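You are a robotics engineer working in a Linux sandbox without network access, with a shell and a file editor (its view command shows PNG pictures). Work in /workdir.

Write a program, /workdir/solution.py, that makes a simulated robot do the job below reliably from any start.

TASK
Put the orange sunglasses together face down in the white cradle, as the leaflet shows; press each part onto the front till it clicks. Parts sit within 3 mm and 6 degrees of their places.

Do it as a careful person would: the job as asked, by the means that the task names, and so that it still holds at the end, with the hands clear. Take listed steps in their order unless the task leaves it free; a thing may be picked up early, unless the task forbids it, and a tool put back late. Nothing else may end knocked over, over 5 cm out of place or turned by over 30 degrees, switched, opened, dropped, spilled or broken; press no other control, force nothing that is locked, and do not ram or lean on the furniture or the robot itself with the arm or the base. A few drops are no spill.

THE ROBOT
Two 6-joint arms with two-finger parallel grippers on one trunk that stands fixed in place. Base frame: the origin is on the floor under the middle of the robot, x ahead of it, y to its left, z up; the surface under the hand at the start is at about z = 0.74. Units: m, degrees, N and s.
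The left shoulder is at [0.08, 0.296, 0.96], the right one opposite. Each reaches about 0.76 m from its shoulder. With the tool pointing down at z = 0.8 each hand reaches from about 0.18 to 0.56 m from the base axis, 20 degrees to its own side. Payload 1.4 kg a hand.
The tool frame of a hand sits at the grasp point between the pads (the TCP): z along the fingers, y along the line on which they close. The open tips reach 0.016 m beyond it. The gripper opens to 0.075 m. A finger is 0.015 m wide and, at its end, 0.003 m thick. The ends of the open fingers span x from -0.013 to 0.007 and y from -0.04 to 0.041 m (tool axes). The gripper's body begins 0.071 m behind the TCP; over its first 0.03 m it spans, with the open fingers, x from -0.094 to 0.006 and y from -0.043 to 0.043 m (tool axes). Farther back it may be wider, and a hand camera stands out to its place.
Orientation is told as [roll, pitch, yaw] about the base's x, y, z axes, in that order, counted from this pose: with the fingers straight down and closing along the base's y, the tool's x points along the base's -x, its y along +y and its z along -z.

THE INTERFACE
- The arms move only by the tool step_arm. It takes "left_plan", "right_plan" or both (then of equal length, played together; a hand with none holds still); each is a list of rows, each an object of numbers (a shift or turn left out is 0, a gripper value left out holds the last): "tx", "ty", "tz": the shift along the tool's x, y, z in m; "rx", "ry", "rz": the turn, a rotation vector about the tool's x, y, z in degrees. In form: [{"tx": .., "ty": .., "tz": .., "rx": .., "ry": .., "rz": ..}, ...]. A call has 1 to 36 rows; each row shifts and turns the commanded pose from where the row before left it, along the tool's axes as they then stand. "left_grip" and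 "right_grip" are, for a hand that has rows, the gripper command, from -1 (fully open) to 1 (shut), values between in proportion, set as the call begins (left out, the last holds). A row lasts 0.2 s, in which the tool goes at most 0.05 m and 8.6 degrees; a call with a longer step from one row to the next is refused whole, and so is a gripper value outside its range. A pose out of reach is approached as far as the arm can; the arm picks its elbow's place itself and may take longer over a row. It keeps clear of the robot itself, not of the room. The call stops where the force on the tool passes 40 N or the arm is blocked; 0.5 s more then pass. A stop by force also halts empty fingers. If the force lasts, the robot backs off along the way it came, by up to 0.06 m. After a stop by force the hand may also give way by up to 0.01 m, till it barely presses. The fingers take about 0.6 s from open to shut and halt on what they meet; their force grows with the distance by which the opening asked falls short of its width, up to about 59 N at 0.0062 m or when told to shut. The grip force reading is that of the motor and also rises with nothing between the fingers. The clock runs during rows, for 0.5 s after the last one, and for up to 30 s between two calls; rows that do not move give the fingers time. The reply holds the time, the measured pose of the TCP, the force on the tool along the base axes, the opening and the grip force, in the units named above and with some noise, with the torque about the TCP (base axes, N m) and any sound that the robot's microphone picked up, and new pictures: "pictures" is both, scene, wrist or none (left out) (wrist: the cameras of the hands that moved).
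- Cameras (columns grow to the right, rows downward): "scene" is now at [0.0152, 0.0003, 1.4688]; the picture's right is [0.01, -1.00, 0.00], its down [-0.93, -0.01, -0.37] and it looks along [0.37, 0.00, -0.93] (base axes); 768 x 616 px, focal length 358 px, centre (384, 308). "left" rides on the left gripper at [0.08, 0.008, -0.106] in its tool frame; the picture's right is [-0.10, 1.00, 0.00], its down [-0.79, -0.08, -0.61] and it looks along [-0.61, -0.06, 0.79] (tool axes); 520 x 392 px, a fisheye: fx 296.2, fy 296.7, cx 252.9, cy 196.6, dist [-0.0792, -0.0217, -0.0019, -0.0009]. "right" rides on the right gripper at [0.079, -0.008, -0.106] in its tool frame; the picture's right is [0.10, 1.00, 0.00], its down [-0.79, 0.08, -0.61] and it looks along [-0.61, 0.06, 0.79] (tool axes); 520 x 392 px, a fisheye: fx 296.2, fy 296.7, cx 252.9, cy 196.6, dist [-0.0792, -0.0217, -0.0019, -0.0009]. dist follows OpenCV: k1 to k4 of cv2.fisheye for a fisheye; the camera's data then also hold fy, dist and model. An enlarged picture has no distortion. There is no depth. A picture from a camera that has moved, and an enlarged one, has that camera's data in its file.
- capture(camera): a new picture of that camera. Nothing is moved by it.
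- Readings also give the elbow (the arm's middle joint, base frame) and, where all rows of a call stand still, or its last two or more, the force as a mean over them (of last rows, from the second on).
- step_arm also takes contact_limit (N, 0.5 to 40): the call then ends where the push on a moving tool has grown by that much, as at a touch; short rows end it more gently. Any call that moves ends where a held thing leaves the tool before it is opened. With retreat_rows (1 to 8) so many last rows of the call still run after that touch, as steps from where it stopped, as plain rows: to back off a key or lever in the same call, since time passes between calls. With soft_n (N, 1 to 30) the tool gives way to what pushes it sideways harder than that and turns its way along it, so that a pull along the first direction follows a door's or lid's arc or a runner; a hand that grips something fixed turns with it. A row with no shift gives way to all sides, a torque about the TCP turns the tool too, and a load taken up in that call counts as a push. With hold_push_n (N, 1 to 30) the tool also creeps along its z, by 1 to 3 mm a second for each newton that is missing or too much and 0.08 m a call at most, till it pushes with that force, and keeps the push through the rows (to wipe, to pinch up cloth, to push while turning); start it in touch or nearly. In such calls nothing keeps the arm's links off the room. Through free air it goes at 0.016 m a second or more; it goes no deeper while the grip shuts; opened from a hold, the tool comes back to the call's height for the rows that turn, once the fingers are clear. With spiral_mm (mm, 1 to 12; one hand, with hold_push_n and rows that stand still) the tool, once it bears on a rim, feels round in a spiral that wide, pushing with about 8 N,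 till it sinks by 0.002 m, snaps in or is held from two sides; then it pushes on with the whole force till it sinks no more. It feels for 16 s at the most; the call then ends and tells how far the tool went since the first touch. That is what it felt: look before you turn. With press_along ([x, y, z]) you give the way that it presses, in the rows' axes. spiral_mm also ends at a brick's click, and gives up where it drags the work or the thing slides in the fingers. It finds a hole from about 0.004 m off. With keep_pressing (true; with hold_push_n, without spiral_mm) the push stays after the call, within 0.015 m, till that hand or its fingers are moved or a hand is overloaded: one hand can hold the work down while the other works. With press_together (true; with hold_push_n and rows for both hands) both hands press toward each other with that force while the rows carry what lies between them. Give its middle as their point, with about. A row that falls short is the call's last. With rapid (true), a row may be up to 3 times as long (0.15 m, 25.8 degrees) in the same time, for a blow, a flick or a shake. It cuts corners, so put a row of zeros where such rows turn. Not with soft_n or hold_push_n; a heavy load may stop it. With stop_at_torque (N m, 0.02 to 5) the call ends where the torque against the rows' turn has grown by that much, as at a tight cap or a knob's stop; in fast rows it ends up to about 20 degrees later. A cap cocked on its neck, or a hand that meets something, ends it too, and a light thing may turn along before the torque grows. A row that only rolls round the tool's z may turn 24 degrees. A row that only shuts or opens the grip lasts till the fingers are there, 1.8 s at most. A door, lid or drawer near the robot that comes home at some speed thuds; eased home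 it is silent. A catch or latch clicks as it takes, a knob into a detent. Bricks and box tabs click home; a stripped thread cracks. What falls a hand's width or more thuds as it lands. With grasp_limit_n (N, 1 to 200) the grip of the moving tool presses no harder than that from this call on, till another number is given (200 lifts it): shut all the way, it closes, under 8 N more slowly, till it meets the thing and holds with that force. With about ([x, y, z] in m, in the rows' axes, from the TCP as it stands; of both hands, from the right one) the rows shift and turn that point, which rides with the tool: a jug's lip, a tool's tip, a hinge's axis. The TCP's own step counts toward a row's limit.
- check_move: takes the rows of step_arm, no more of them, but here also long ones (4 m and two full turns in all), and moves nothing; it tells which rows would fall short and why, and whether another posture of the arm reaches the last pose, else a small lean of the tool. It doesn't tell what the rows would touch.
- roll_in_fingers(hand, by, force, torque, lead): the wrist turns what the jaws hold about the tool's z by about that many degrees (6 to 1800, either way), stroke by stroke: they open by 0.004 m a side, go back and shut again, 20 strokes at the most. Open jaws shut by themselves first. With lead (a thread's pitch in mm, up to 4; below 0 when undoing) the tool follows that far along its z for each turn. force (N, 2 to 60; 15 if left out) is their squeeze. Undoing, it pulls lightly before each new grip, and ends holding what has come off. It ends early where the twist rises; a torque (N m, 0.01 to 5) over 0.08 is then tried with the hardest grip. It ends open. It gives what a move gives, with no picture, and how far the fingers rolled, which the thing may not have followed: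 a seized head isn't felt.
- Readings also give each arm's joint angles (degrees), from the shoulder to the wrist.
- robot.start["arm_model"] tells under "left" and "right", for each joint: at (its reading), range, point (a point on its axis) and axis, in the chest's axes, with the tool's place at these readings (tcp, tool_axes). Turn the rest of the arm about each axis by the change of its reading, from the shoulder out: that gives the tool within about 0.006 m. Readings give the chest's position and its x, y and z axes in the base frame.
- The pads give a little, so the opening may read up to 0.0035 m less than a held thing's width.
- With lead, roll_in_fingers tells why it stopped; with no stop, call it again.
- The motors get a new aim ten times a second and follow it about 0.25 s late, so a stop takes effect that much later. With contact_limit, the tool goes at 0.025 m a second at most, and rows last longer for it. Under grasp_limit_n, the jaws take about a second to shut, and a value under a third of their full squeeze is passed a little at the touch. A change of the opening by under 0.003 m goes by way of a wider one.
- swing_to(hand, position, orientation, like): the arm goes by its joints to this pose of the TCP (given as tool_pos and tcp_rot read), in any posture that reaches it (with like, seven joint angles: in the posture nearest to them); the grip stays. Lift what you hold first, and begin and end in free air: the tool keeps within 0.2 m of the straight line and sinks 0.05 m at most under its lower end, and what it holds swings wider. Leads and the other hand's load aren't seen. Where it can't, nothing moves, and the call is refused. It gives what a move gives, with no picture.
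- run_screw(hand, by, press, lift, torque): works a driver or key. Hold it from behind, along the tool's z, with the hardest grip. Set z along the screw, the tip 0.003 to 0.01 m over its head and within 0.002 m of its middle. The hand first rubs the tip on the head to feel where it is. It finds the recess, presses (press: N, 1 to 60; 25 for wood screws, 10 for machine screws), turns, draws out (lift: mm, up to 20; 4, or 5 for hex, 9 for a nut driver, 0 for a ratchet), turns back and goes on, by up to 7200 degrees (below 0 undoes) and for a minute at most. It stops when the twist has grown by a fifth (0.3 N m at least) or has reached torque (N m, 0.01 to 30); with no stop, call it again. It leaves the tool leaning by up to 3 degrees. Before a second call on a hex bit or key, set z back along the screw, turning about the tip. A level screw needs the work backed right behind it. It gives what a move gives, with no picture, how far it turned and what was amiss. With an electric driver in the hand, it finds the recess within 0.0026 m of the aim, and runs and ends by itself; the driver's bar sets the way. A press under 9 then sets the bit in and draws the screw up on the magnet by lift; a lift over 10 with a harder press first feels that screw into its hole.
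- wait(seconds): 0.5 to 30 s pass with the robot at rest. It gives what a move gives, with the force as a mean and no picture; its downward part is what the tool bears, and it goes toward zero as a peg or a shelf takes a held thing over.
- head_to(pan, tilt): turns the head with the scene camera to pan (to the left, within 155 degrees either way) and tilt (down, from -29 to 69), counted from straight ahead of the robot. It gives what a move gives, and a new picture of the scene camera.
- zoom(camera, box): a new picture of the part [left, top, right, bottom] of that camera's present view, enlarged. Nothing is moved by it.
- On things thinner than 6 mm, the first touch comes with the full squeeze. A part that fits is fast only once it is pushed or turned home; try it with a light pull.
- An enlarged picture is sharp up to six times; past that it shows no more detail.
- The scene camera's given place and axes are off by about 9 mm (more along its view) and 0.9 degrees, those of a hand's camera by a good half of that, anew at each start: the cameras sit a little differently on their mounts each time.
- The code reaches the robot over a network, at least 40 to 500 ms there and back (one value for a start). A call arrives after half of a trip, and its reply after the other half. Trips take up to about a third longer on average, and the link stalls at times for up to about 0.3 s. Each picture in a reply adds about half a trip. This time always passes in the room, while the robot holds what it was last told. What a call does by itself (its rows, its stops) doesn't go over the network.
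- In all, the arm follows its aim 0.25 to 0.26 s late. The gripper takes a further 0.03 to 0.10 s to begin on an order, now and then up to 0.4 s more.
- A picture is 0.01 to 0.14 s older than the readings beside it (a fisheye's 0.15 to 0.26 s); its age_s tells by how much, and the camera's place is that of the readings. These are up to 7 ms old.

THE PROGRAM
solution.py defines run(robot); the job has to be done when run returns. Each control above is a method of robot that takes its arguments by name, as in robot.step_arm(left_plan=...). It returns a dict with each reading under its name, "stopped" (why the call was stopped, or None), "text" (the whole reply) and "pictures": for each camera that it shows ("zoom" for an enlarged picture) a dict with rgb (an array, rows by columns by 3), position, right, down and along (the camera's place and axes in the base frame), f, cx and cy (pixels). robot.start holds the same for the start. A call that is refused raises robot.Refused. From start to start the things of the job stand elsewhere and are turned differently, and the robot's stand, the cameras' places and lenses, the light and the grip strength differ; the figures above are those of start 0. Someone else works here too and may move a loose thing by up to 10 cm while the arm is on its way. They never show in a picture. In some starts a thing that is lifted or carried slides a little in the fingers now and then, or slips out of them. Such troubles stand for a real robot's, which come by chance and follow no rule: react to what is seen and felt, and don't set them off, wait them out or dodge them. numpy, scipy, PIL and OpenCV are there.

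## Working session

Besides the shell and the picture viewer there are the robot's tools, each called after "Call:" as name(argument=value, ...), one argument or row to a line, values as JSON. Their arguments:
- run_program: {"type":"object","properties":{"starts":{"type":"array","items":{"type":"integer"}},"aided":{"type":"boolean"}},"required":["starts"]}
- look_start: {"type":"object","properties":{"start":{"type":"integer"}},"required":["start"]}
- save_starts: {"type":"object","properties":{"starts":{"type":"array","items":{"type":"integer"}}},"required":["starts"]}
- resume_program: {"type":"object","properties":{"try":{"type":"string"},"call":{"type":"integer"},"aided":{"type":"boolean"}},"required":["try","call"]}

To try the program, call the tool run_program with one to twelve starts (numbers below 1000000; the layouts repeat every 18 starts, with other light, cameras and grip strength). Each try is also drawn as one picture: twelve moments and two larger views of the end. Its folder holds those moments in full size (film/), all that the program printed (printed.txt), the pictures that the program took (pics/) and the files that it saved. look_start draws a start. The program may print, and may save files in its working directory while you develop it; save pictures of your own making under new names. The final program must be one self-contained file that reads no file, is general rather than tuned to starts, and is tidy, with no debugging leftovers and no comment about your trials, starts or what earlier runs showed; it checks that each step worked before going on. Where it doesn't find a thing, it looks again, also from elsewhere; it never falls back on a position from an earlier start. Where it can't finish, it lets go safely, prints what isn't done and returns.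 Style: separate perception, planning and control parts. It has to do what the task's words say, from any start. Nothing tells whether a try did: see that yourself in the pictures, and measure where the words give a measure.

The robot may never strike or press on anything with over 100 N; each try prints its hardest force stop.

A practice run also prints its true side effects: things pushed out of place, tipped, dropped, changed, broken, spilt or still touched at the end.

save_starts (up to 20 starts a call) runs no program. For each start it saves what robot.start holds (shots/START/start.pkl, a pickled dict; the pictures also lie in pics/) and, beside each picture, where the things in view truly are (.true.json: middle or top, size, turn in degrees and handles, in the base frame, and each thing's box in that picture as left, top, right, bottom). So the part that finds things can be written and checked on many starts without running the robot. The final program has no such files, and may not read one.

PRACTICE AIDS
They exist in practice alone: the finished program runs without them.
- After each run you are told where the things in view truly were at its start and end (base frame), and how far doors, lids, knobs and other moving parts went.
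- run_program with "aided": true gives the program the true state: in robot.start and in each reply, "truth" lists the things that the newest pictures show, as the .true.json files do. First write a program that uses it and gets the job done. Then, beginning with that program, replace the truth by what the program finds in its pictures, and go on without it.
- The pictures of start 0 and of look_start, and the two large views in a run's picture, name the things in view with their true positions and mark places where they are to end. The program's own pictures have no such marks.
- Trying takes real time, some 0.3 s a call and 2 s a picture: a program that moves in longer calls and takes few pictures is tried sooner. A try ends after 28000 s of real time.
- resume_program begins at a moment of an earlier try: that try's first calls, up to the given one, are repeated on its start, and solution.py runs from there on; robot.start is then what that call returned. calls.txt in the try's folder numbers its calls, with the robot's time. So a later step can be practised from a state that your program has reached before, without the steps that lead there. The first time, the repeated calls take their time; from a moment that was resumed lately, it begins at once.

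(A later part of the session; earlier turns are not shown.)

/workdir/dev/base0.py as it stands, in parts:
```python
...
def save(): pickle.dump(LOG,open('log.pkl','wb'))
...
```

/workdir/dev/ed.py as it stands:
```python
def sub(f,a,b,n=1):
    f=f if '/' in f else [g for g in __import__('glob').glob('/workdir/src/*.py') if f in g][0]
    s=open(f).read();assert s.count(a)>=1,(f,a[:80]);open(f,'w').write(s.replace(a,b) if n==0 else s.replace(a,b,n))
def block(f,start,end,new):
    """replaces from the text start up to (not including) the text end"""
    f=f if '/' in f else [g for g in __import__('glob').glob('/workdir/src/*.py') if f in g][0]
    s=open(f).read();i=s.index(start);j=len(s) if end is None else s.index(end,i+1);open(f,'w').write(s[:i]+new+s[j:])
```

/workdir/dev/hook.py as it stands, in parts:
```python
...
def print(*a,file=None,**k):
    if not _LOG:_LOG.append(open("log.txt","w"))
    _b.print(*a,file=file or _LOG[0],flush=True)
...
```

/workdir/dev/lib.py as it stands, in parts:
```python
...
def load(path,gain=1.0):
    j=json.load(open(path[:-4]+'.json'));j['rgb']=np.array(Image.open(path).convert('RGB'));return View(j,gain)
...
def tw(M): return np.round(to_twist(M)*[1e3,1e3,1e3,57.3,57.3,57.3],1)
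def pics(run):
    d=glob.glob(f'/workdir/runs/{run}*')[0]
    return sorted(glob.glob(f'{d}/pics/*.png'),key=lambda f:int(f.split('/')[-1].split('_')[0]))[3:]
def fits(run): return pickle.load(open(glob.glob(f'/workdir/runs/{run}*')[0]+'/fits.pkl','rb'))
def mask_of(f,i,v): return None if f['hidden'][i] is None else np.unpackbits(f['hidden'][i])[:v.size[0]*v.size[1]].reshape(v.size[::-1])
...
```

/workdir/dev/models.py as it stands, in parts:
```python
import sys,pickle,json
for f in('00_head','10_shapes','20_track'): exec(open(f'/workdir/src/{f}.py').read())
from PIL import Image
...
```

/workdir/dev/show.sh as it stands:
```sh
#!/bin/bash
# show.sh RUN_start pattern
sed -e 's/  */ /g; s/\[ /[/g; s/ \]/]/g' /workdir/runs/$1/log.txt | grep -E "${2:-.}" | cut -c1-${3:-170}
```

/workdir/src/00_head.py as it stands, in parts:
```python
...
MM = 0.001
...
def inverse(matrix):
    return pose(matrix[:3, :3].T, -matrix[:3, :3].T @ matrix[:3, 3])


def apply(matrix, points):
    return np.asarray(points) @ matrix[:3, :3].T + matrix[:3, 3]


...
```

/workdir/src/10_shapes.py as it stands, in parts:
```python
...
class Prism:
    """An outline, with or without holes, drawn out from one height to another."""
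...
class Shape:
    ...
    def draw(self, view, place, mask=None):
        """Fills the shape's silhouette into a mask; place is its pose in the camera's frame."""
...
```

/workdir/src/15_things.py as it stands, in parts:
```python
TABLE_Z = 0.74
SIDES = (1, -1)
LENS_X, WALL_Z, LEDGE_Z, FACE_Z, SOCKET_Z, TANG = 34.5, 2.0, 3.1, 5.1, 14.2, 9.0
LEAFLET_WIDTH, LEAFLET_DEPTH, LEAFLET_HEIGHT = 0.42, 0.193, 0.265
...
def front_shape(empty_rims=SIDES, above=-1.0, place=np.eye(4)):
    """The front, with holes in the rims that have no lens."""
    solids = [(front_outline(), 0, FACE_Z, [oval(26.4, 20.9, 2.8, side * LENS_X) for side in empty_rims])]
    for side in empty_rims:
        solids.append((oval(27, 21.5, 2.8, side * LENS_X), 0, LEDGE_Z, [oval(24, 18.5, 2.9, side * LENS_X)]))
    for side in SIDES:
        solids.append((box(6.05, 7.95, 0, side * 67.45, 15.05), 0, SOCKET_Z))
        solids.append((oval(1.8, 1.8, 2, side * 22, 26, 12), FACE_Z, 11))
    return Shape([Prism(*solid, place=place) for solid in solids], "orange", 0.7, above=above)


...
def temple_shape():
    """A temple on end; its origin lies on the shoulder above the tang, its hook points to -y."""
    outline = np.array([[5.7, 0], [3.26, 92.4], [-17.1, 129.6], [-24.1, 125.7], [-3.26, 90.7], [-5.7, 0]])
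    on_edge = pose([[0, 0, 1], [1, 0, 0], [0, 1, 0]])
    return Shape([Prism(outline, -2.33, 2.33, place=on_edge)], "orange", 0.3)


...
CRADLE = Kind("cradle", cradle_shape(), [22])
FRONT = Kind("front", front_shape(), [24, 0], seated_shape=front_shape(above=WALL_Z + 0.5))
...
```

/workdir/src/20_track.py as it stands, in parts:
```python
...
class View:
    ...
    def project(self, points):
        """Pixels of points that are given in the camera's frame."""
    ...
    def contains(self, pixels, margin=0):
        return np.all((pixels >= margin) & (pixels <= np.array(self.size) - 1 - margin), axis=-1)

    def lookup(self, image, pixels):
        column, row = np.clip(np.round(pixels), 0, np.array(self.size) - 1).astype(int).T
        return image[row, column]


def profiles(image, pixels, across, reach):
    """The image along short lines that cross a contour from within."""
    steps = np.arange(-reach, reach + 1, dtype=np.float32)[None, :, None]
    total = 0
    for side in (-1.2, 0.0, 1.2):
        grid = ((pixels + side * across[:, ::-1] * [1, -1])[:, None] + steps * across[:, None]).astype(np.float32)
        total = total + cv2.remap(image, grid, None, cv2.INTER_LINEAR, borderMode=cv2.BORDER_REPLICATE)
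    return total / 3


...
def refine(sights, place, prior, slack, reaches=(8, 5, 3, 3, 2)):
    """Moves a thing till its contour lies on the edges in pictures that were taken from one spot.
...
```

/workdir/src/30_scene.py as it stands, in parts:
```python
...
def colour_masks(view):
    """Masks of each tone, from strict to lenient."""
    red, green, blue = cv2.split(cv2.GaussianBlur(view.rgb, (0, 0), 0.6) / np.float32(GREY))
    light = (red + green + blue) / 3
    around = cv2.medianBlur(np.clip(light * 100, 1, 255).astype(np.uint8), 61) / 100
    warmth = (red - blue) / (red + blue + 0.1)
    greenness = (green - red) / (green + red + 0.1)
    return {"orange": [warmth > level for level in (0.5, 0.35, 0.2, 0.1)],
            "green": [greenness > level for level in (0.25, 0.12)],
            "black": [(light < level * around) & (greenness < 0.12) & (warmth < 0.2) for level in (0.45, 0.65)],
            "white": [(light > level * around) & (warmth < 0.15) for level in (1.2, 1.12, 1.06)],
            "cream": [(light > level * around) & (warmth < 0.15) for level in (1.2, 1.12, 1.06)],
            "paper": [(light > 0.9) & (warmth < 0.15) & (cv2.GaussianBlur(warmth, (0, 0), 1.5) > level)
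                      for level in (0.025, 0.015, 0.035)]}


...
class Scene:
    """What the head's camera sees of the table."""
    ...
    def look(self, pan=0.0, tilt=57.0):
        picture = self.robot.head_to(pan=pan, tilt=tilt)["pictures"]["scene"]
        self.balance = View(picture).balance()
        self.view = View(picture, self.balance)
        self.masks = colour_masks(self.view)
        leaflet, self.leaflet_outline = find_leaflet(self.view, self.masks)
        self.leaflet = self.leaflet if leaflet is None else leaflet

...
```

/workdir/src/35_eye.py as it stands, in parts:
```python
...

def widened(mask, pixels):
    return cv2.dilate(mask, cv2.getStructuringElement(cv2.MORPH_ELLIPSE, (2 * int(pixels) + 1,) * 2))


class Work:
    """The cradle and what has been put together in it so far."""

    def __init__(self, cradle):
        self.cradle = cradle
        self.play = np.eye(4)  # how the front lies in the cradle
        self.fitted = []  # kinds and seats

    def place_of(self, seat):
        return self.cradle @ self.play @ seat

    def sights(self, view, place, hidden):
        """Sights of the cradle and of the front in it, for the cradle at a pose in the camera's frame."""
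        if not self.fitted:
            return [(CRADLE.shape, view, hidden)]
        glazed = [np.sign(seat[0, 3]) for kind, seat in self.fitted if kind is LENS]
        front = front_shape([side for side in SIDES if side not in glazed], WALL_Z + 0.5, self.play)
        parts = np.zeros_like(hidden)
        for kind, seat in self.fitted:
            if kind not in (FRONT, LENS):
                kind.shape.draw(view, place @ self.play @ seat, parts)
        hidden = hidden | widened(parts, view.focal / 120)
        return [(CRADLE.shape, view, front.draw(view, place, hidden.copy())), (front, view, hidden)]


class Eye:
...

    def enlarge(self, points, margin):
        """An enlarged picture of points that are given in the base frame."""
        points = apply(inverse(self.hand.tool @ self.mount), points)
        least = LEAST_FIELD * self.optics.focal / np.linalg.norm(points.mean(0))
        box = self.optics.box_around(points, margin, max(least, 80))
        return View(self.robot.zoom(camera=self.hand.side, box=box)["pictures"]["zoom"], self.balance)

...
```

View /workdir/pics/t1.png

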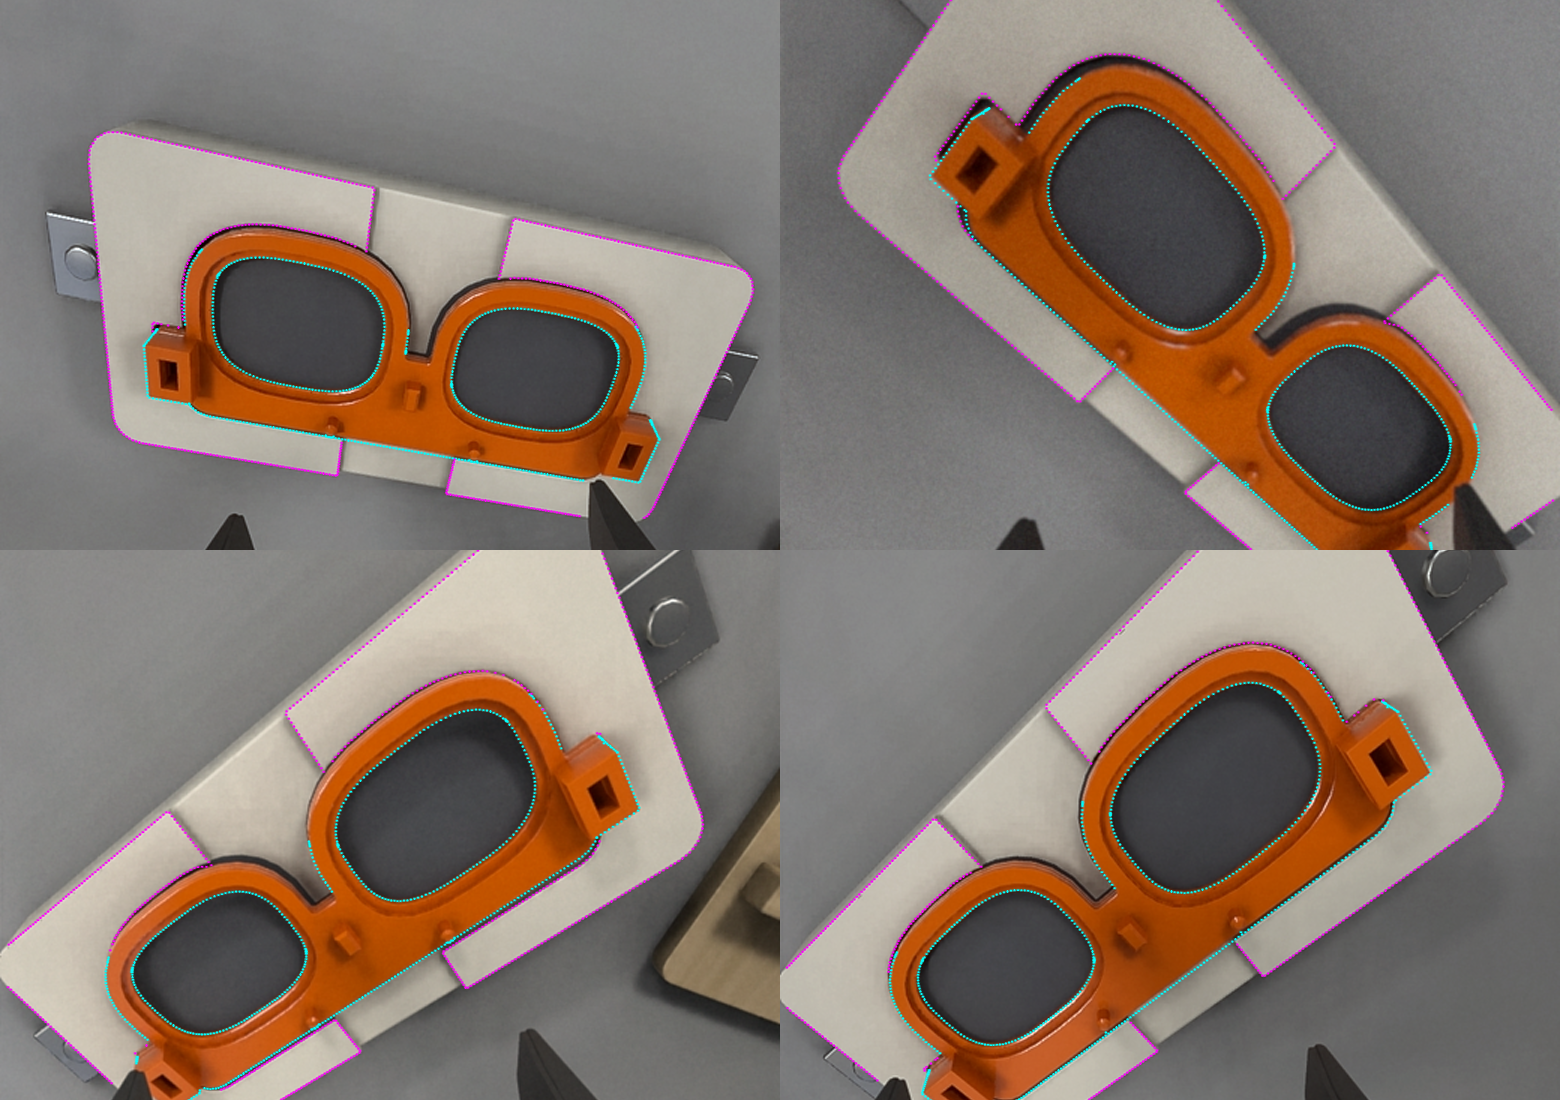

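```bash
cd /workdir && for r in 017_start0 017_start2 017_start4 017_start5; do echo "#### $r"; dev/show.sh $r 'seen|==' 130 | sed -e 's/yaw.*tilt/t/; s/).*//; s/\[[0-9]* //' | tr '\n' ' '; echo; done; cat dev/fit_front.py dev/fit4.py
```

```text
#### 017_start0
f15 p17] == front left lean 5 f16 p18] seen (531.2,285.1,763.6 t 0.2 f17 p19] seen (530.6,285.4,763.2 t 0.3 f18 p20] seen (530.5,284.6,763.7 t 0.2 f35 p32] == right lens left lean 10 f36 p33] seen (327.8,322.3,762.4 t 0.1 f37 p34] seen (327.5,323.5,762.2 t 0.3 f38 p35] seen (328.0,322.9,762.3 t 0.3 f54 p45] == left lens left lean 0 f55 p46] seen (369.6,244.4,762.3 t 0.2 f56 p47] seen (369.6,244.9,762.2 t 0.1 f57 p48] seen (369.4,244.6,761.9 t 0.2 f78 p61] == nose pad right lean 15 f79 p62] seen (359.8,-50.6,738.4 t 0.1 f80 p63] seen (359.4,-49.6,737.5 t 0.2 f81 p64] seen (359.8,-49.1,737.6 t 0.0 
#### 017_start2
f15 p17] == front left lean 10 f16 p18] seen (527.6,230.5,761.6 t 0.4 f17 p19] seen (526.8,230.5,761.0 t 0.2 f18 p20] seen (526.9,230.5,761.7 t 0.3 f35 p32] == right lens left lean 15 f36 p33] seen (294.7,226.3,761.5 t 0.0 f37 p34] seen (295.0,226.9,761.2 t 0.1 f38 p35] seen (294.6,226.7,761.0 t 0.1 f60 p48] == left lens left lean 0 f61 p49] seen (320.2,140.2,762.2 t 0.2 f62 p50] seen (320.3,141.3,762.6 t 0.2 f63 p51] seen (320.1,140.8,762.4 t 0.3 f85 p64] == nose pad right lean 15 f86 p65] seen (310.7,-270.1,737.4 t 0.1 f87 p66] seen (310.3,-270.5,736.8 t 0.1 f88 p67] seen (310.6,-270.1,736.3 t 0.2 f102 p78] == brow bar right lean 20 f103 p79] seen (455.9,-313.3,736.9 t 0.5 f104 p80] seen (456.1,-312.6,737.1 t 0.4 f105 p81] seen (456.0,-312.9,737.0 t 0.4 f126 p97] == left temple right lean 30 f127 p98] seen (541.8,-165.8,758.9 t 0.4 f128 p99] seen (540.4,-167.1,759.1 t 0.3 f129 p100] seen (538.6,-166.0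,760.1 t 0.2 f130 p101] seen (538.3,-165.8,760.2 t 0.2 
#### 017_start4
f15 p17] == front left lean 0 f16 p18] seen (477.6,252.4,761.8 t 0.5 f17 p19] seen (477.7,252.4,762.1 t 0.6 f18 p20] seen (477.7,251.9,762.0 t 0.6 f35 p32] == right lens left lean 0 f36 p33] seen (245.6,285.7,761.2 t 0.2 f37 p34] seen (245.2,285.6,761.1 t 0.3 f38 p35] seen (245.3,286.1,761.1 t 0.5 f56 p46] == left lens left lean 0 f57 p47] seen (250.9,195.3,761.5 t 0.2 f58 p48] seen (250.6,195.3,761.6 t 0.1 f59 p49] seen (250.4,195.2,761.5 t 0.2 f77 p60] == nose pad right lean 25 f78 p61] seen (339.7,-132.2,738.5 t 0.2 f79 p62] seen (340.3,-133.1,738.0 t 0.3 f80 p63] seen (340.4,-133.1,737.9 t 0.2 
#### 017_start5
f15 p17] == front left lean 0 f16 p18] seen (462.4,302.4,761.1 t 0.5 f17 p19] seen (461.9,301.9,761.2 t 0.4 f18 p20] seen (461.8,301.7,760.8 t 0.4 f35 p32] == right lens left lean 0 f36 p33] seen (360.9,351.0,760.8 t 0.1 f37 p34] seen (360.7,351.9,760.8 t 0.4 f38 p35] seen (361.3,351.5,760.6 t 0.7 f58 p47] == left lens left lean 0 f59 p48] seen (338.4,262.7,760.6 t 0.1 f60 p49] seen (338.6,263.0,760.5 t 0.3 f61 p50] seen (338.8,262.5,760.6 t 0.4 f77 p60] == nose pad right lean 5 f78 p61] seen (292.2,-30.3,738.0 t 0.1 f79 p62] seen (291.8,-29.2,737.6 t 0.1 f80 p63] seen (292.1,-29.4,737.9 t 0.1 f99 p78] == brow bar right lean 20 f100 p79] seen (442.0,-301.6,736.9 t 0.4 f101 p80] seen (441.2,-302.5,736.2 t 0.4 f102 p81] seen (441.1,-302.3,736.3 t 0.4 f119 p94] == left temple right lean 40 f120 p95] seen (386.3,-133.2,757.9 t 0.2 f121 p96] seen (387.1,-134.7,757.2 t 0.3 f122 p97] seen (385.3,-133.6,759.2 t 0.3 f123 p98] seen (386.4,-133.1,759.3 t 0.3 
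exec(open('/workdir/dev/models.py').read())
L=pickle.load(open('/workdir/runs/006_start0/log.pkl','rb'))
W=flat([.533,.283,.764],-83)@shift(0,-.003,0);S=front(PF);G=[]
for vs in groups_of(L,'front'):
    pl=search(S,vs[0],inverse(vs[0].camera)@W,60,(-4,0,4))[0]
    f=refine(S,vs[:1],pl,reaches=(12,8,8,5,3));f=refine(S,vs,f.place,reaches=(12,8,5,5,3));print(f.support,f.count)
    G.append([vs,f.place,None])
free=[k for k in PF if k not in('ex',)]
p=bundle(front,PF,free,G,5,6);p=bundle(front,p,free,G,5,3)
for g in G:
    C=W@inverse(g[1]);E=g[0][0].camera;print('cam err mm',np.round((C-E)[:3,3]*1e3,1),'deg',np.round(np.degrees(rotation_vector(C@inverse(E))),1))
pickle.dump((p,[g[1] for g in G]),open('/workdir/dev/front.pkl','wb'))
S=front(p);sel=[(0,1),(0,2),(1,1),(1,2),(3,1),(4,0)]
sheet([overlay(G[a][0][b],S,G[a][1]) for a,b in sel],sel,'/workdir/pics/t1.png',3,520)
exec(open('/workdir/dev/models.py').read())
from scipy.optimize import least_squares
L=pickle.load(open('runs/005_start0/log.pkl','rb'))
G=groups_of(L,'temple')
W=flat((0.4865,-0.2105,0.76),-94)
p=dict(PT,t=2.25,w0=5.5,w1=3.7,kz=95,ty=-20,tz=128,w2=3.7,bev=0.3)
S=temples(p);groups=[]
pts=[[(147,133),(249,140),(135,318),(267,323)],[(154,481-380),(266,491-380),(143,724-380),(261,729-380)],[(160,820-760),(220,883-760),(185,1060-760),(247,1087-760)]]
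X=np.array([[30,-5.5,0],[-30,-5.5,0],[30,-20,128],[-30,-20,128]])*MM
for g,u in zip(G,pts):
    P=inverse(g[0].camera)@W;u=np.array(u)*520/380
    r=least_squares(lambda t:np.r_[(g[0].project(apply(P@from_twist(t),X))-u).ravel(),t*[50,50,50,10,10,10]],np.zeros(6));print(r.fun[:8].round(1))
    groups.append([g,refine(S,g[:1],P@from_twist(r.x),reaches=(5,3,3)).place,None])
j=json.load(open('runs/003_start0/pics/014_zoom.json'));j['rgb']=np.array(Image.open('runs/003_start0/pics/014_zoom.png').convert('RGB'))
v=View(j);P=inverse(v.camera)@W
f=refine(S,[v],search(S,v,P,90,(-4,0,4))[0],reaches=(16,12,8,5,3,3),slack=(.02,.05));groups.append([[v],f.place,None])
for r in(10,6,4,3,2):p=bundle(temples,p,['t','w0','w1','kz','ty','tz','w2'],groups,reach=r,sig=5)
pickle.dump(p,open('dev/temple.pkl','wb'));S=temples(p);print(temple_outline(p).round(2))
ims=[overlay(v,S,g[1]) for g in groups for v in g[0]]
for g in groups: print(np.round(to_twist(inverse(W)@g[0][0].camera@g[1])*[1e3,1e3,1e3,57,57,57],1))
sheet(ims,range(len(ims)),'pics/t1.png',5,330)
```

```bash
cd /workdir && cat > dev/t5.py <<'E'
exec(open('/workdir/dev/lib.py').read())
out=[]
for s in (2,4,5):
    run=f'017_start{s}';P=pics(run);F=fits(run)
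    f=F[32];v=load(P[int(f['tags'][0][1:])],f['gain'][0]);pl=f['place'];cam=inverse(pl)[:3,3];print(np.round(cam*1e3))
    sx=-np.sign(cam[0])*18.1
    for y0,y1 in ((-39.8,-26),(33,46)):
        U=8;c=v.project(apply(pl,np.array([sx,(y0+y1)/2,1])*MM));h=500/2/U
        M=np.array([[U,0,-(c[0]-h)*U],[0,U,-(c[1]-h)*U]])
        g=cv2.warpAffine(v.rgb,M,(500,500),flags=cv2.INTER_CUBIC);im=np.clip((g-90)*2.2,0,255).astype(np.uint8)
        for z,col in ((2,(255,0,0)),(1,(0,255,0)),(0,(0,128,255)),(-1,(255,0,255))):
            for u in (v.project(apply(pl,np.c_[np.full(8,sx),np.linspace(y0,y1,8),np.full(8,z)]*MM))-c+h)*U: cv2.circle(im,tuple(np.round(u*8).astype(int)),12,col,-1,cv2.LINE_AA,3)
        out.append(im)
Image.fromarray(np.vstack([np.hstack(out[0::2]),np.hstack(out[1::2])])).save('pics/t1.png')
E
python3 dev/t5.py
```

```text
[ 52. -59. 201.]
[-40. -59. 193.]
[-48. -55. 193.]
```

View /workdir/pics/t1.png

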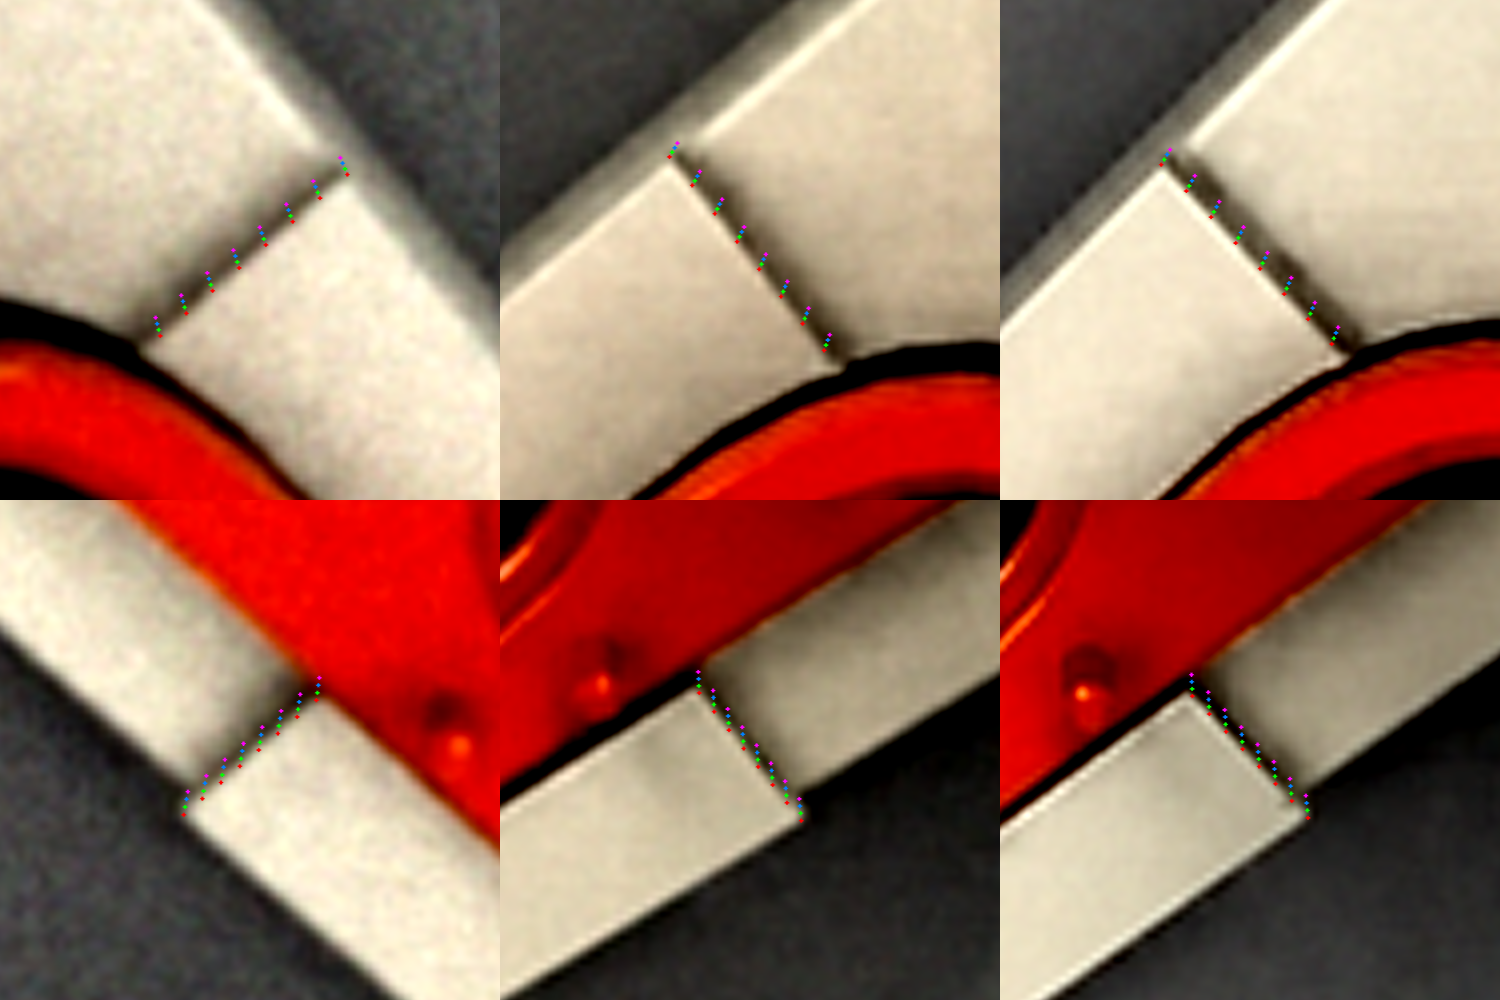

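```bash
cd /workdir && for r in 017_start0 017_start2 017_start4 017_start5; do echo "#### $r"; dev/show.sh $r 'hover|==|calib' 130 | sed -e 's/^\[[0-9]* f[0-9]* p[0-9]*\] //' | awk '/==|calib/{printf "\n%s: ",$0} /hover/{printf "%s/%s ",$4,$10}' ; echo; done
```

```text
#### 017_start0

calib True [3.8 -3.2 -8.2 0.1 0.3 0.5]: 
calib True [-7.6 -0.2 6.3 0.1 -0.2 -0.2]: 
== front left lean 5: 0.2/34.5 0.1/7.5 0.1/6.6 0.1/7.1 -0.1/6.2 
== right lens left lean 10: -0.4/33.8 -0.1/15.8 -0.3/13.9 -0./5.9 
== left lens left lean 0: -0.4/31.1 -0.5/17. 0./13.6 0.1/13.7 0.1/6.3 -0.1/5.9 
== nose pad right lean 15: 0.4/17.5 1.7/4.1 0.7/9.3 -0.3/13.9 -0.7/12.7 -0.6/12.1 0.6/8.3 
#### 017_start2

calib True [7.3 -1.9 -12.3 -0. 0.1 -0.3]: 
calib True [7.1 2. 4.8 0.1 0.1 -0.5]: 
== front left lean 10: 1.1/34.8 0.3/7.4 0.1/7. -0.2/7.1 0./5. 
== right lens left lean 15: -0.7/32.8 -0.5/16. 0./13. -0.4/5.5 -0.4/5.4 -0.1/5.7 -0.5/7.4 
== left lens left lean 0: -0.4/31.3 1.1/15.1 0.6/13.6 0.2/15.5 -0./14.1 -0.1/6.3 -0./6.6 
== nose pad right lean 15: 0./31.8 -0.4/11. -0.2/10.6 
== brow bar right lean 20: -1.2/34.5 -0.5/16.1 -0.6/12.2 -0.1/7.7 -0.2/12.1 0.6/5.7 
== left temple right lean 30: 0.3/32.8 -0.4/15.1 0.3/11.4 0./13.7 -0.1/12.7 -0.1/12.2 
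#### 017_start4

calib True [-3.5 -0.6 -4.5 0. -0.1 0.9]: 
calib True [2.5 3.4 3.3 -0. 0.2 0.1]: 
== front left lean 0: 0.2/35.2 0.2/6.7 0.3/6.7 -0./5.7 -0./6.5 
== right lens left lean 0: 1.4/29.1 0.4/16.2 0.2/14.2 0.4/6.2 -0./7. 
== left lens left lean 0: -0.2/29.9 -2.3/16.3 -1./13.9 -0.6/5.5 -0.7/5.7 
== nose pad right lean 25: 1./33. 0.2/12.8 0.3/8.7 0.1/10.2 
#### 017_start5

calib True [-0.5 -4.3 -2.2 0.1 -0.2 -0.3]: 
calib True [5. -0.1 2.1 -0. -0.2 -0.]: 
== front left lean 0: 0.1/33.2 -0./7.4 -0.2/7.2 -0.1/7.2 -0.1/6.3 
== right lens left lean 0: 0.3/32.2 -0./16.4 -0./13.5 0./5.5 -0.4/7.2 -0.1/5.3 
== left lens left lean 0: -1.4/32.5 -0.1/15.4 -0.1/13.6 -0.4/6.9 
== nose pad right lean 5: 0.4/33.4 0.5/6.6 -0.4/13.7 -0.3/9.2 -0.3/10.4 
== brow bar right lean 20: -1.8/35.2 0.1/15.1 0./16.9 0./10.5 
== left temple right lean 40: 0.2/31.5 -0.1/14.8 -0.1/14.4 -0.2/12.1 -0.1/14.7 -0.1/12.1 -0./12.4 
```

```bash
cd /workdir && cat > dev/t5.py <<'E'
exec(open('/workdir/dev/lib.py').read())
for s in (0,5,2,4):
    run=f'017_start{s}';P=pics(run);F=fits(run);seen=set()
    lens=[i for i,f in enumerate(F) if f['tones']==['green'] and abs(f['slack'][3]-.05)<1e-6]
    for i,f in enumerate(F):
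        if f['tones']!=['white','orange'] or f['tags'][0] in seen: continue
        if i>lens[-1]+14: break
        seen.add(f['tags'][0]);v=load(P[int(f['tags'][0][1:])],f['gain'][0]);h=mask_of(f,1,v)
        n=sum(i>k-6 for k in lens[:2]);S=front_shape([[1,-1],[-1],[]][n],2.5)
        place=f['place']
        front=refine([(S,v,h)],place,place,(.01,.01,.004,.05,.05,.2),(4,3,2,2))
        hw=FRONT.shape.draw(v,front.place,h.copy())
        walls=refine([(CRADLE.shape,v,hw)],place,place,(.01,.01,.004,.05,.05,.2),(3,2,2))
        print(s,f['tags'][0],'zoom' if v.fisheye is None else 'fish',n,tw(inverse(walls.place)@front.place),round(front.support,2),np.round(front.swells*1e3,2),np.round(inverse(place)[:3,3]*1e3))
E
python3 dev/t5.py
```

```text
0 p38 fish 0 [-0.6 -0.6  0.9 -1.3  0.2  0.3] 0.85 [0.08] [-71.   3. 148.]
0 p39 fish 0 [-0.4 -0.6  0.6 -1.2  0.6  0.4] 0.77 [0.06] [-71.   6. 132.]
0 p40 fish 0 [-0.3 -0.4  0.4 -1.1  0.3  0.7] 0.86 [0.04] [-72.   6. 129.]
0 p41 fish 1 [-0.2 -0.5  0.5 -1.7  0.2  0.7] 0.8 [0.04] [-72.   7. 121.]
0 p42 zoom 1 [ 0.2  0.7  0.1 -0.7 -0.4 -0.1] 0.86 [-0.11] [  9. -78. 198.]
0 p51 fish 1 [-2.5 -0.1  2.5  1.6  1.8 -0.5] 0.81 [0.02] [-123.   10.  160.]
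0 p52 fish 1 [-2.5  0.1  2.6  0.2  1.3 -0.3] 0.79 [0.02] [-120.   11.  150.]
0 p53 fish 1 [-2.5 -0.   1.8 -0.   1.7 -0.4] 0.83 [0.02] [-121.   14.  145.]
0 p54 fish 1 [-2.6  0.   2.1  0.2  1.3 -0.2] 0.84 [0.03] [-122.   11.  145.]
0 p55 fish 1 [-2.4  0.1  2.1  0.2  1.3 -0.2] 0.75 [0.05] [-122.   12.  138.]
0 p56 fish 2 [-2.7  0.1  2.   0.4  0.8 -0.2] 0.81 [0.03] [-122.   12.  137.]
0 p57 zoom 2 [ 0.4 -1.3  1.5  0.8  0.5  0.3] 0.72 [0.01] [  9. -77. 198.]
0 p67 fish 2 [ 0.5 -1.  -0.4 -0.7  0.1  0.2] 1.0 [0.03] [ 20. -85. 127.]
0 p68 fish 2 [ 0.3 -0.9 -0.6 -0.8 -0.   0.2] 1.0 [0.03] [ 16. -89. 110.]
0 p69 fish 2 [ 0.2 -1.1 -0.5 -0.7 -0.2  0. ] 0.99 [0.03] [ 15. -85. 114.]
5 p38 fish 0 [-0.6 -0.6  1.4 -0.1 -1.9  0.5] 0.88 [-0.] [-46.   3. 156.]
5 p39 fish 0 [-0.4 -0.2  0.6 -1.3  0.3  0.9] 0.84 [0.01] [-52.   7. 143.]
5 p40 fish 0 [-0.4 -0.7  0.4 -1.7  0.3  0.3] 0.81 [0.] [-49.   8. 140.]
5 p41 fish 0 [-0.5 -0.7  0.6 -2.   0.2  0.3] 0.8 [0.01] [-50.   7. 132.]
5 p42 fish 0 [-0.5 -0.7  0.7 -1.9  0.3  0.3] 0.8 [0.01] [-50.   9. 133.]
5 p43 fish 1 [-0.5 -0.7  0.6 -1.8  0.2  0.2] 0.81 [0.01] [-50.   9. 131.]
5 p44 zoom 1 [-0.7 -0.7  0.9  0.5  0.4 -0. ] 0.82 [0.14] [-50. -52. 189.]
5 p53 fish 1 [-2.5 -0.3  1.7  0.8  1.5 -0.2] 0.91 [0.14] [-122.    9.  155.]
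5 p54 fish 1 [-2.6  0.1  3.   2.1  0.3  0.2] 0.93 [0.08] [-118.    8.  143.]
5 p55 fish 1 [-3.   0.   2.9  1.6  0.6  0.1] 0.88 [0.05] [-121.   11.  139.]
5 p56 fish 2 [-2.8 -0.2  1.8  1.5  1.2 -0.3] 0.81 [0.03] [-120.    9.  132.]
5 p57 zoom 2 [-1.  -0.3  1.3 -1.   0.2  0. ] 0.8 [0.02] [-52. -52. 193.]
5 p66 fish 2 [ 0.2 -0.6  0.3 -0.9  0.1 -0.2] 0.9 [0.02] [  2. -75. 153.]
5 p67 fish 2 [ 0.2 -0.6 -0.  -0.6  0.2 -0.1] 0.84 [0.01] [  4. -76. 128.]
5 p68 fish 2 [ 0.2 -0.6  0.1 -0.6  0.1 -0.1] 0.9 [0.01] [  2. -73. 135.]
5 p69 fish 2 [ 0.2 -0.6  0.  -0.6  0.1 -0.1] 0.88 [0.01] [  4. -73. 131.]
2 p38 fish 0 [-1.3 -0.9  1.4 -1.2  0.7  0.7] 0.83 [0.02] [-88.  14. 139.]
2 p39 fish 0 [-1.4 -0.8  1.8 -1.3  0.2  0.9] 0.84 [0.01] [-83.  15. 125.]
2 p40 fish 0 [-1.2 -0.9  1.3 -1.2  1.5  0.7] 0.77 [0.03] [-87.  17. 121.]
2 p41 fish 0 [-1.1 -0.7  1.2 -1.3  1.3  0.6] 0.78 [0.04] [-86.  16. 114.]
2 p42 fish 0 [-1.1 -0.6  0.5 -0.2  1.2  0.4] 0.73 [0.01] [-85.  14. 114.]
2 p43 fish 0 [-1.1 -0.6  0.5 -0.7  1.3  0.4] 0.79 [0.] [-86.  16. 114.]
2 p44 fish 1 [-0.7 -0.5  0.4 -1.1  1.4  0.5] 0.77 [-0.02] [-86.  18. 115.]
2 p45 zoom 1 [ 0.6 -0.5  1.5 -1.3 -0.8 -0.5] 0.87 [-0.03] [ 55. -57. 205.]
2 p54 fish 1 [-2.6  0.1  2.8  0.4  1.8  0. ] 0.88 [0.09] [-123.   17.  163.]
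2 p55 fish 1 [-2.7  0.2  2.5  1.2  1.5 -0. ] 0.9 [0.07] [-118.   17.  152.]
2 p56 fish 1 [-2.7  0.3  3.3  0.8  1.   0.1] 0.85 [0.07] [-122.   16.  148.]
2 p57 fish 1 [-2.8  0.2  2.5  0.4  1.7 -0.1] 0.87 [0.07] [-121.   18.  150.]
2 p58 fish 1 [-2.7  0.2  2.4  0.4  1.5  0. ] 0.84 [0.06] [-122.   17.  149.]
2 p59 fish 1 [-2.8  0.1  2.2  1.2  1.5 -0.2] 0.86 [0.05] [-121.   17.  141.]
2 p60 fish 2 [-3.2  0.1  2.   0.5  1.  -0.1] 0.89 [0.04] [-122.   17.  141.]
2 p61 zoom 2 [ 0.5 -0.8  1.1  1.  -0.9 -0.3] 0.81 [0.03] [ 51. -60. 205.]
2 p70 fish 2 [ 0.2 -1.3  0.2 -0.7  0.   0.1] 0.88 [0.03] [  6. -92. 139.]
2 p71 fish 2 [ 0.4 -0.8 -0.3 -1.   0.6  0.7] 0.99 [0.03] [ -1. -89. 116.]
2 p72 fish 2 [ 0.3 -0.8 -0.2 -1.   0.5  0.7] 0.99 [0.03] [  1. -89. 117.]
2 p75 zoom 2 [ 0.  -0.8 -0.6  0.4  0.2 -0.1] 0.81 [-0.02] [ 55.  38. 191.]
4 p38 fish 0 [ 0.1 -1.4  2.3 -0.1 -2.2  1.1] 0.85 [0.02] [-48.  -1. 158.]
4 p39 fish 0 [ 0.3 -1.4  1.3 -2.1  0.2  0.8] 0.79 [-0.03] [-49.   2. 147.]
4 p40 fish 0 [ 0.3 -1.4  1.5 -2.3  0.3  0.8] 0.8 [-0.01] [-49.   3. 144.]
4 p41 fish 0 [ 0.1 -1.4  1.7 -2.5  0.5  0.8] 0.85 [0.] [-49.   4. 136.]
4 p42 fish 1 [ 0.3 -1.1  1.4 -0.9  0.4  1.4] 0.85 [0.02] [-49.   2. 137.]
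4 p43 zoom 1 [-1.1 -1.9  0.5 -3.1 -0.4  0.2] 0.91 [-0.06] [-42. -46. 197.]
4 p52 fish 1 [-1.2 -3.7  2.1 -0.9  0.4  0.4] 0.98 [0.06] [-113.    2.  161.]
4 p53 fish 1 [-1.2 -3.7  1.8 -0.5  0.4  0.4] 0.94 [0.01] [-121.    4.  146.]
4 p54 fish 1 [-0.  -3.8  0.1  0.2 -0.3 -0.1] 0.81 [-0.] [-119.    4.  144.]
4 p55 fish 1 [ 3.5 -3.1 -1.7  0.3 -0.9 -2.4] 0.33 [-0.01] [-119.    4.  136.]
4 p56 fish 2 [ 6.8 -3.9 -3.1 -0.8 -1.8 -1.6] 0.83 [-0.03] [-119.    4.  136.]
4 p57 zoom 2 [-0.8 -1.1  1.8 -0.5 -0.4 -0.8] 0.92 [0.01] [-42. -57. 197.]
4 p66 fish 2 [-0.4 -0.9  0.6 -1.5 -0.9 -1. ] 1.0 [0.02] [   7. -105.  124.]
4 p67 fish 2 [-0.6 -0.8  0.7 -1.6 -1.1 -1.3] 0.99 [0.03] [  -0. -103.  103.]
4 p68 fish 2 [-0.6 -0.9  0.7 -1.5 -1.1 -1.2] 0.98 [0.] [   4. -103.  100.]
4 p69 fish 2 [-0.6 -0.9  0.7 -1.5 -1.1 -1.3] 0.97 [0.02] [   4. -104.  101.]
```

```bash
cd /workdir && cp -r src dev/src_017 && python3 - <<'E'
exec(open('dev/ed.py').read())
# ---------------- things
sub('15_things','LENS_X, WALL_Z, LEDGE_Z, FACE_Z, SOCKET_Z, TANG = 34.5, 2.0, 3.1, 5.1, 14.2, 9.0','LENS_X, WALL_Z, LEDGE_Z, FACE_Z, SOCKET_Z, PEG, TANG = 34.5, 2.0, 3.1, 5.1, 14.2, 5.8, 9.0')
sub('15_things','FACE_Z, 11))','FACE_Z, FACE_Z + PEG))')
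sub('15_things','Prism(outline, -2.33, 2.33, place=on_edge)], "orange", 0.3)','Prism(outline, -2.5, 2.5, place=on_edge)], "orange", 0.6)')
# ---------------- scene: free table
sub('30_scene','''    def enlarge(self, points, margin):
        box = self.view''','''    def shows(self, kind, place):
        """Whether the picture has a kind's colour where such a thing is thought to be."""
        pixels = self.view.project(apply(inverse(self.view.camera) @ place, kind.shape.points))
        return self.view.lookup(widened(np.uint8(self.masks[kind.shape.tone][-1]), 3), pixels).mean() > 0.8

    def free_spots(self, radius, count=12):
        """Points on the table, well spread, with nothing but bare table within a radius."""
        cell = 0.004
        grid = np.stack(np.meshgrid(np.arange(0.15, 0.65, cell), np.arange(-0.45, 0.45, cell), TABLE_Z), -1)[:, :, 0]
        pixels = self.view.project(apply(inverse(self.view.camera), grid.reshape(-1, 3)))
        bare = self.view.lookup(self.masks["bare"], pixels) & self.view.contains(pixels, 4)
        bare = np.pad(np.uint8(bare).reshape(grid.shape[:2]), 1)
        room = cell * cv2.distanceTransform(bare, cv2.DIST_L2, 5)[1:-1, 1:-1]
        spots = []
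        for point in sorted(grid[room > radius], key=lambda point: np.hypot(point[0] - 0.36, 0.5 * point[1])):
            if len(spots) < count and all(np.linalg.norm(point - spot) > 0.06 for spot in spots):
                spots.append(point)
        return spots

    def enlarge(self, points, margin):
        box = self.view''')
sub('30_scene','''    return {"orange": [''','''    smooth = cv2.GaussianBlur(light, (0, 0), 1.2)
    flat = np.hypot(*np.gradient(smooth)) < 0.02 * around
    plain = np.maximum(np.abs(cv2.blur(warmth, (5, 5))), np.abs(cv2.blur(greenness, (5, 5)))) < 0.06
    return {"bare": flat & plain & (np.abs(smooth - around) < 0.12 * around) & (around > 0.55),
            "orange": [''')
block('35_eye','def widened','class Work','')
sub('20_track','def profiles(','''def widened(mask, pixels):
    return cv2.dilate(mask, cv2.getStructuringElement(cv2.MORPH_ELLIPSE, (2 * int(pixels) + 1,) * 2))


def profiles(''')
E
cat > dev/t6.py <<'E'
exec(open('/workdir/dev/lib.py').read())
out=[]
for run in ('017_start0','017_start2','017_start4','017_start5','009_start10','009_start11'):
    P=[p for p in pics(run) if 'scene' in p]
    class R:
        def head_to(s,**k):
            j=json.load(open(P[-1][:-4]+'.json'));j['rgb']=np.array(Image.open(P[-1]).convert('RGB'));return {'pictures':{'scene':j}}
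    S=Scene(R());S.look();im=np.clip(S.view.rgb,0,255).astype(np.uint8);im[~S.masks['bare'],0]=255
    for r,c in ((.05,(0,255,0)),(.07,(0,0,255))):
        for p in S.free_spots(r): cv2.circle(im,tuple(S.view.project(apply(inverse(S.view.camera),p)).astype(int)),4 if r<.06 else 2,c,-1)
    out.append(im[150:550,124:644])
Image.fromarray(np.vstack([np.hstack(out[:3]),np.hstack(out[3:])])).save('pics/t1.png')
E
python3 dev/t6.py
```

```text
Traceback (most recent call last):
  File "/workdir/dev/t6.py", line 8, in <module>
    S=Scene(R());S.look();im=np.clip(S.view.rgb,0,255).astype(np.uint8);im[~S.masks['bare'],0]=255
                 ~~~~~~^^
  File "/workdir/src/30_scene.py", line 91, in look
    picture = self.robot.head_to(pan=pan, tilt=tilt)["pictures"]["scene"]
              ~~~~~~~~~~~~~~~~~~^^^^^^^^^^^^^^^^^^^^
  File "/workdir/dev/t6.py", line 7, in head_to
    j=json.load(open(P[-1][:-4]+'.json'));j['rgb']=np.array(Image.open(P[-1]).convert('RGB'));return {'pictures':{'scene':j}}
                     ~^^^^
IndexError: list index out of range
```

View /workdir/pics/t1.png

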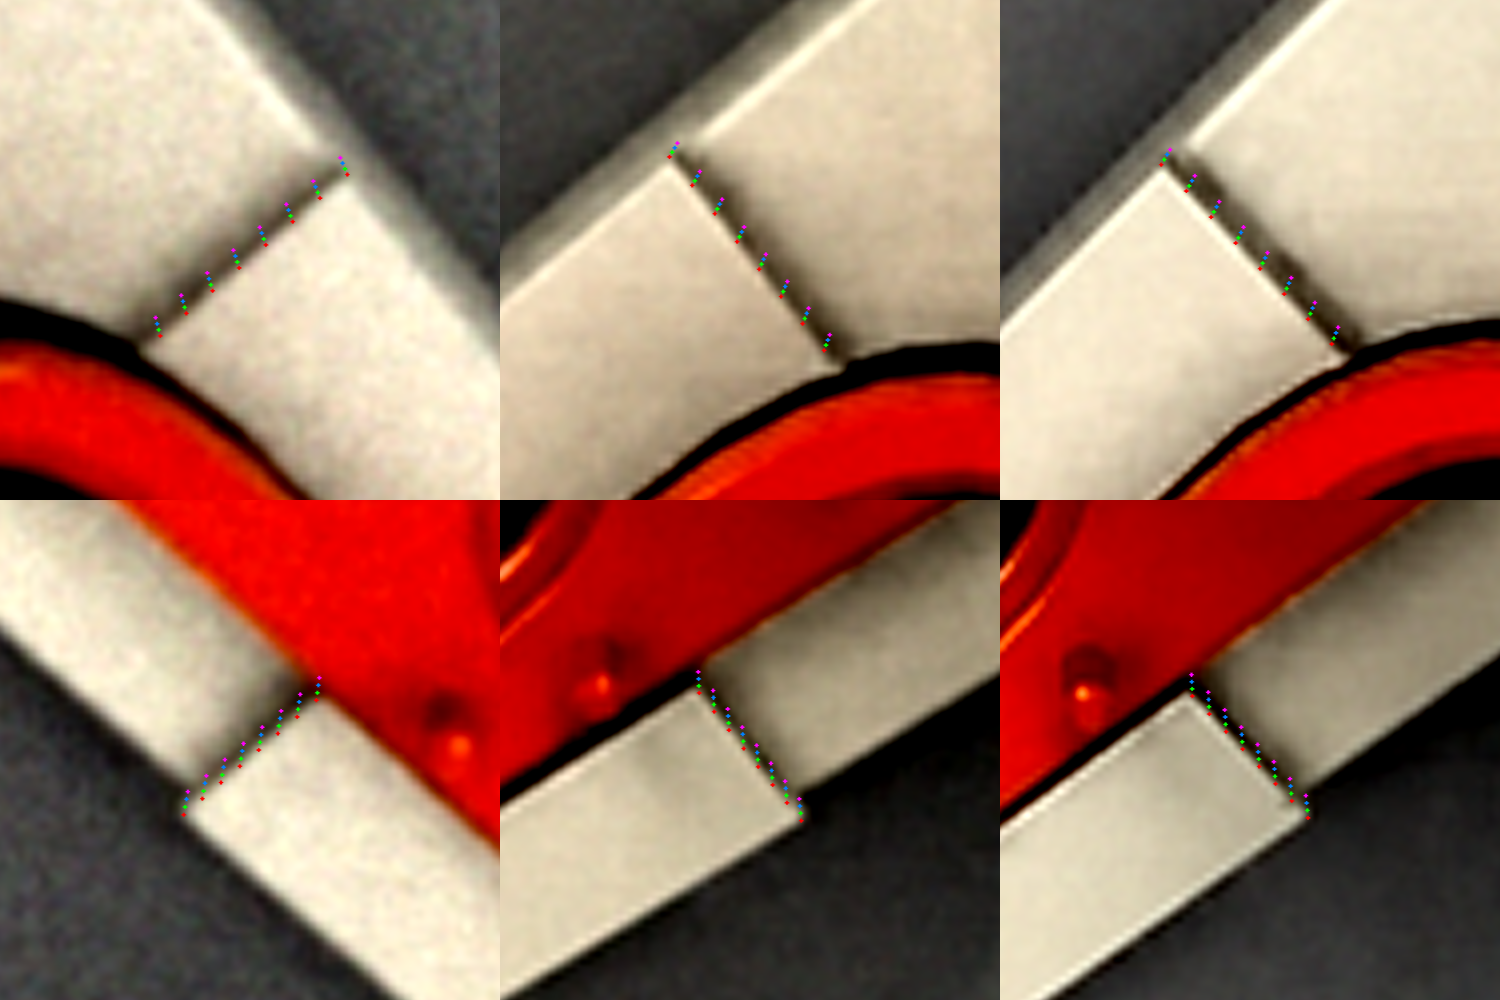

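```bash
cd /workdir && ls runs/009_start10/pics | head; sed -i "s/'009_start10','009_start11'/'014_start4','016_start0'/" dev/t6.py && python3 dev/t6.py
```

```text
000_left.json
000_left.png
000_right.json
000_right.png
000_scene.json
000_scene.png
003_zoom.json
003_zoom.png
004_zoom.json
004_zoom.pngTraceback (most recent call last):
  File "/workdir/dev/t6.py", line 8, in <module>
    S=Scene(R());S.look();im=np.clip(S.view.rgb,0,255).astype(np.uint8);im[~S.masks['bare'],0]=255
                 ~~~~~~^^
  File "/workdir/src/30_scene.py", line 91, in look
    picture = self.robot.head_to(pan=pan, tilt=tilt)["pictures"]["scene"]
              ~~~~~~~~~~~~~~~~~~^^^^^^^^^^^^^^^^^^^^
  File "/workdir/dev/t6.py", line 7, in head_to
    j=json.load(open(P[-1][:-4]+'.json'));j['rgb']=np.array(Image.open(P[-1]).convert('RGB'));return {'pictures':{'scene':j}}
                     ~^^^^
IndexError: list index out of range
```

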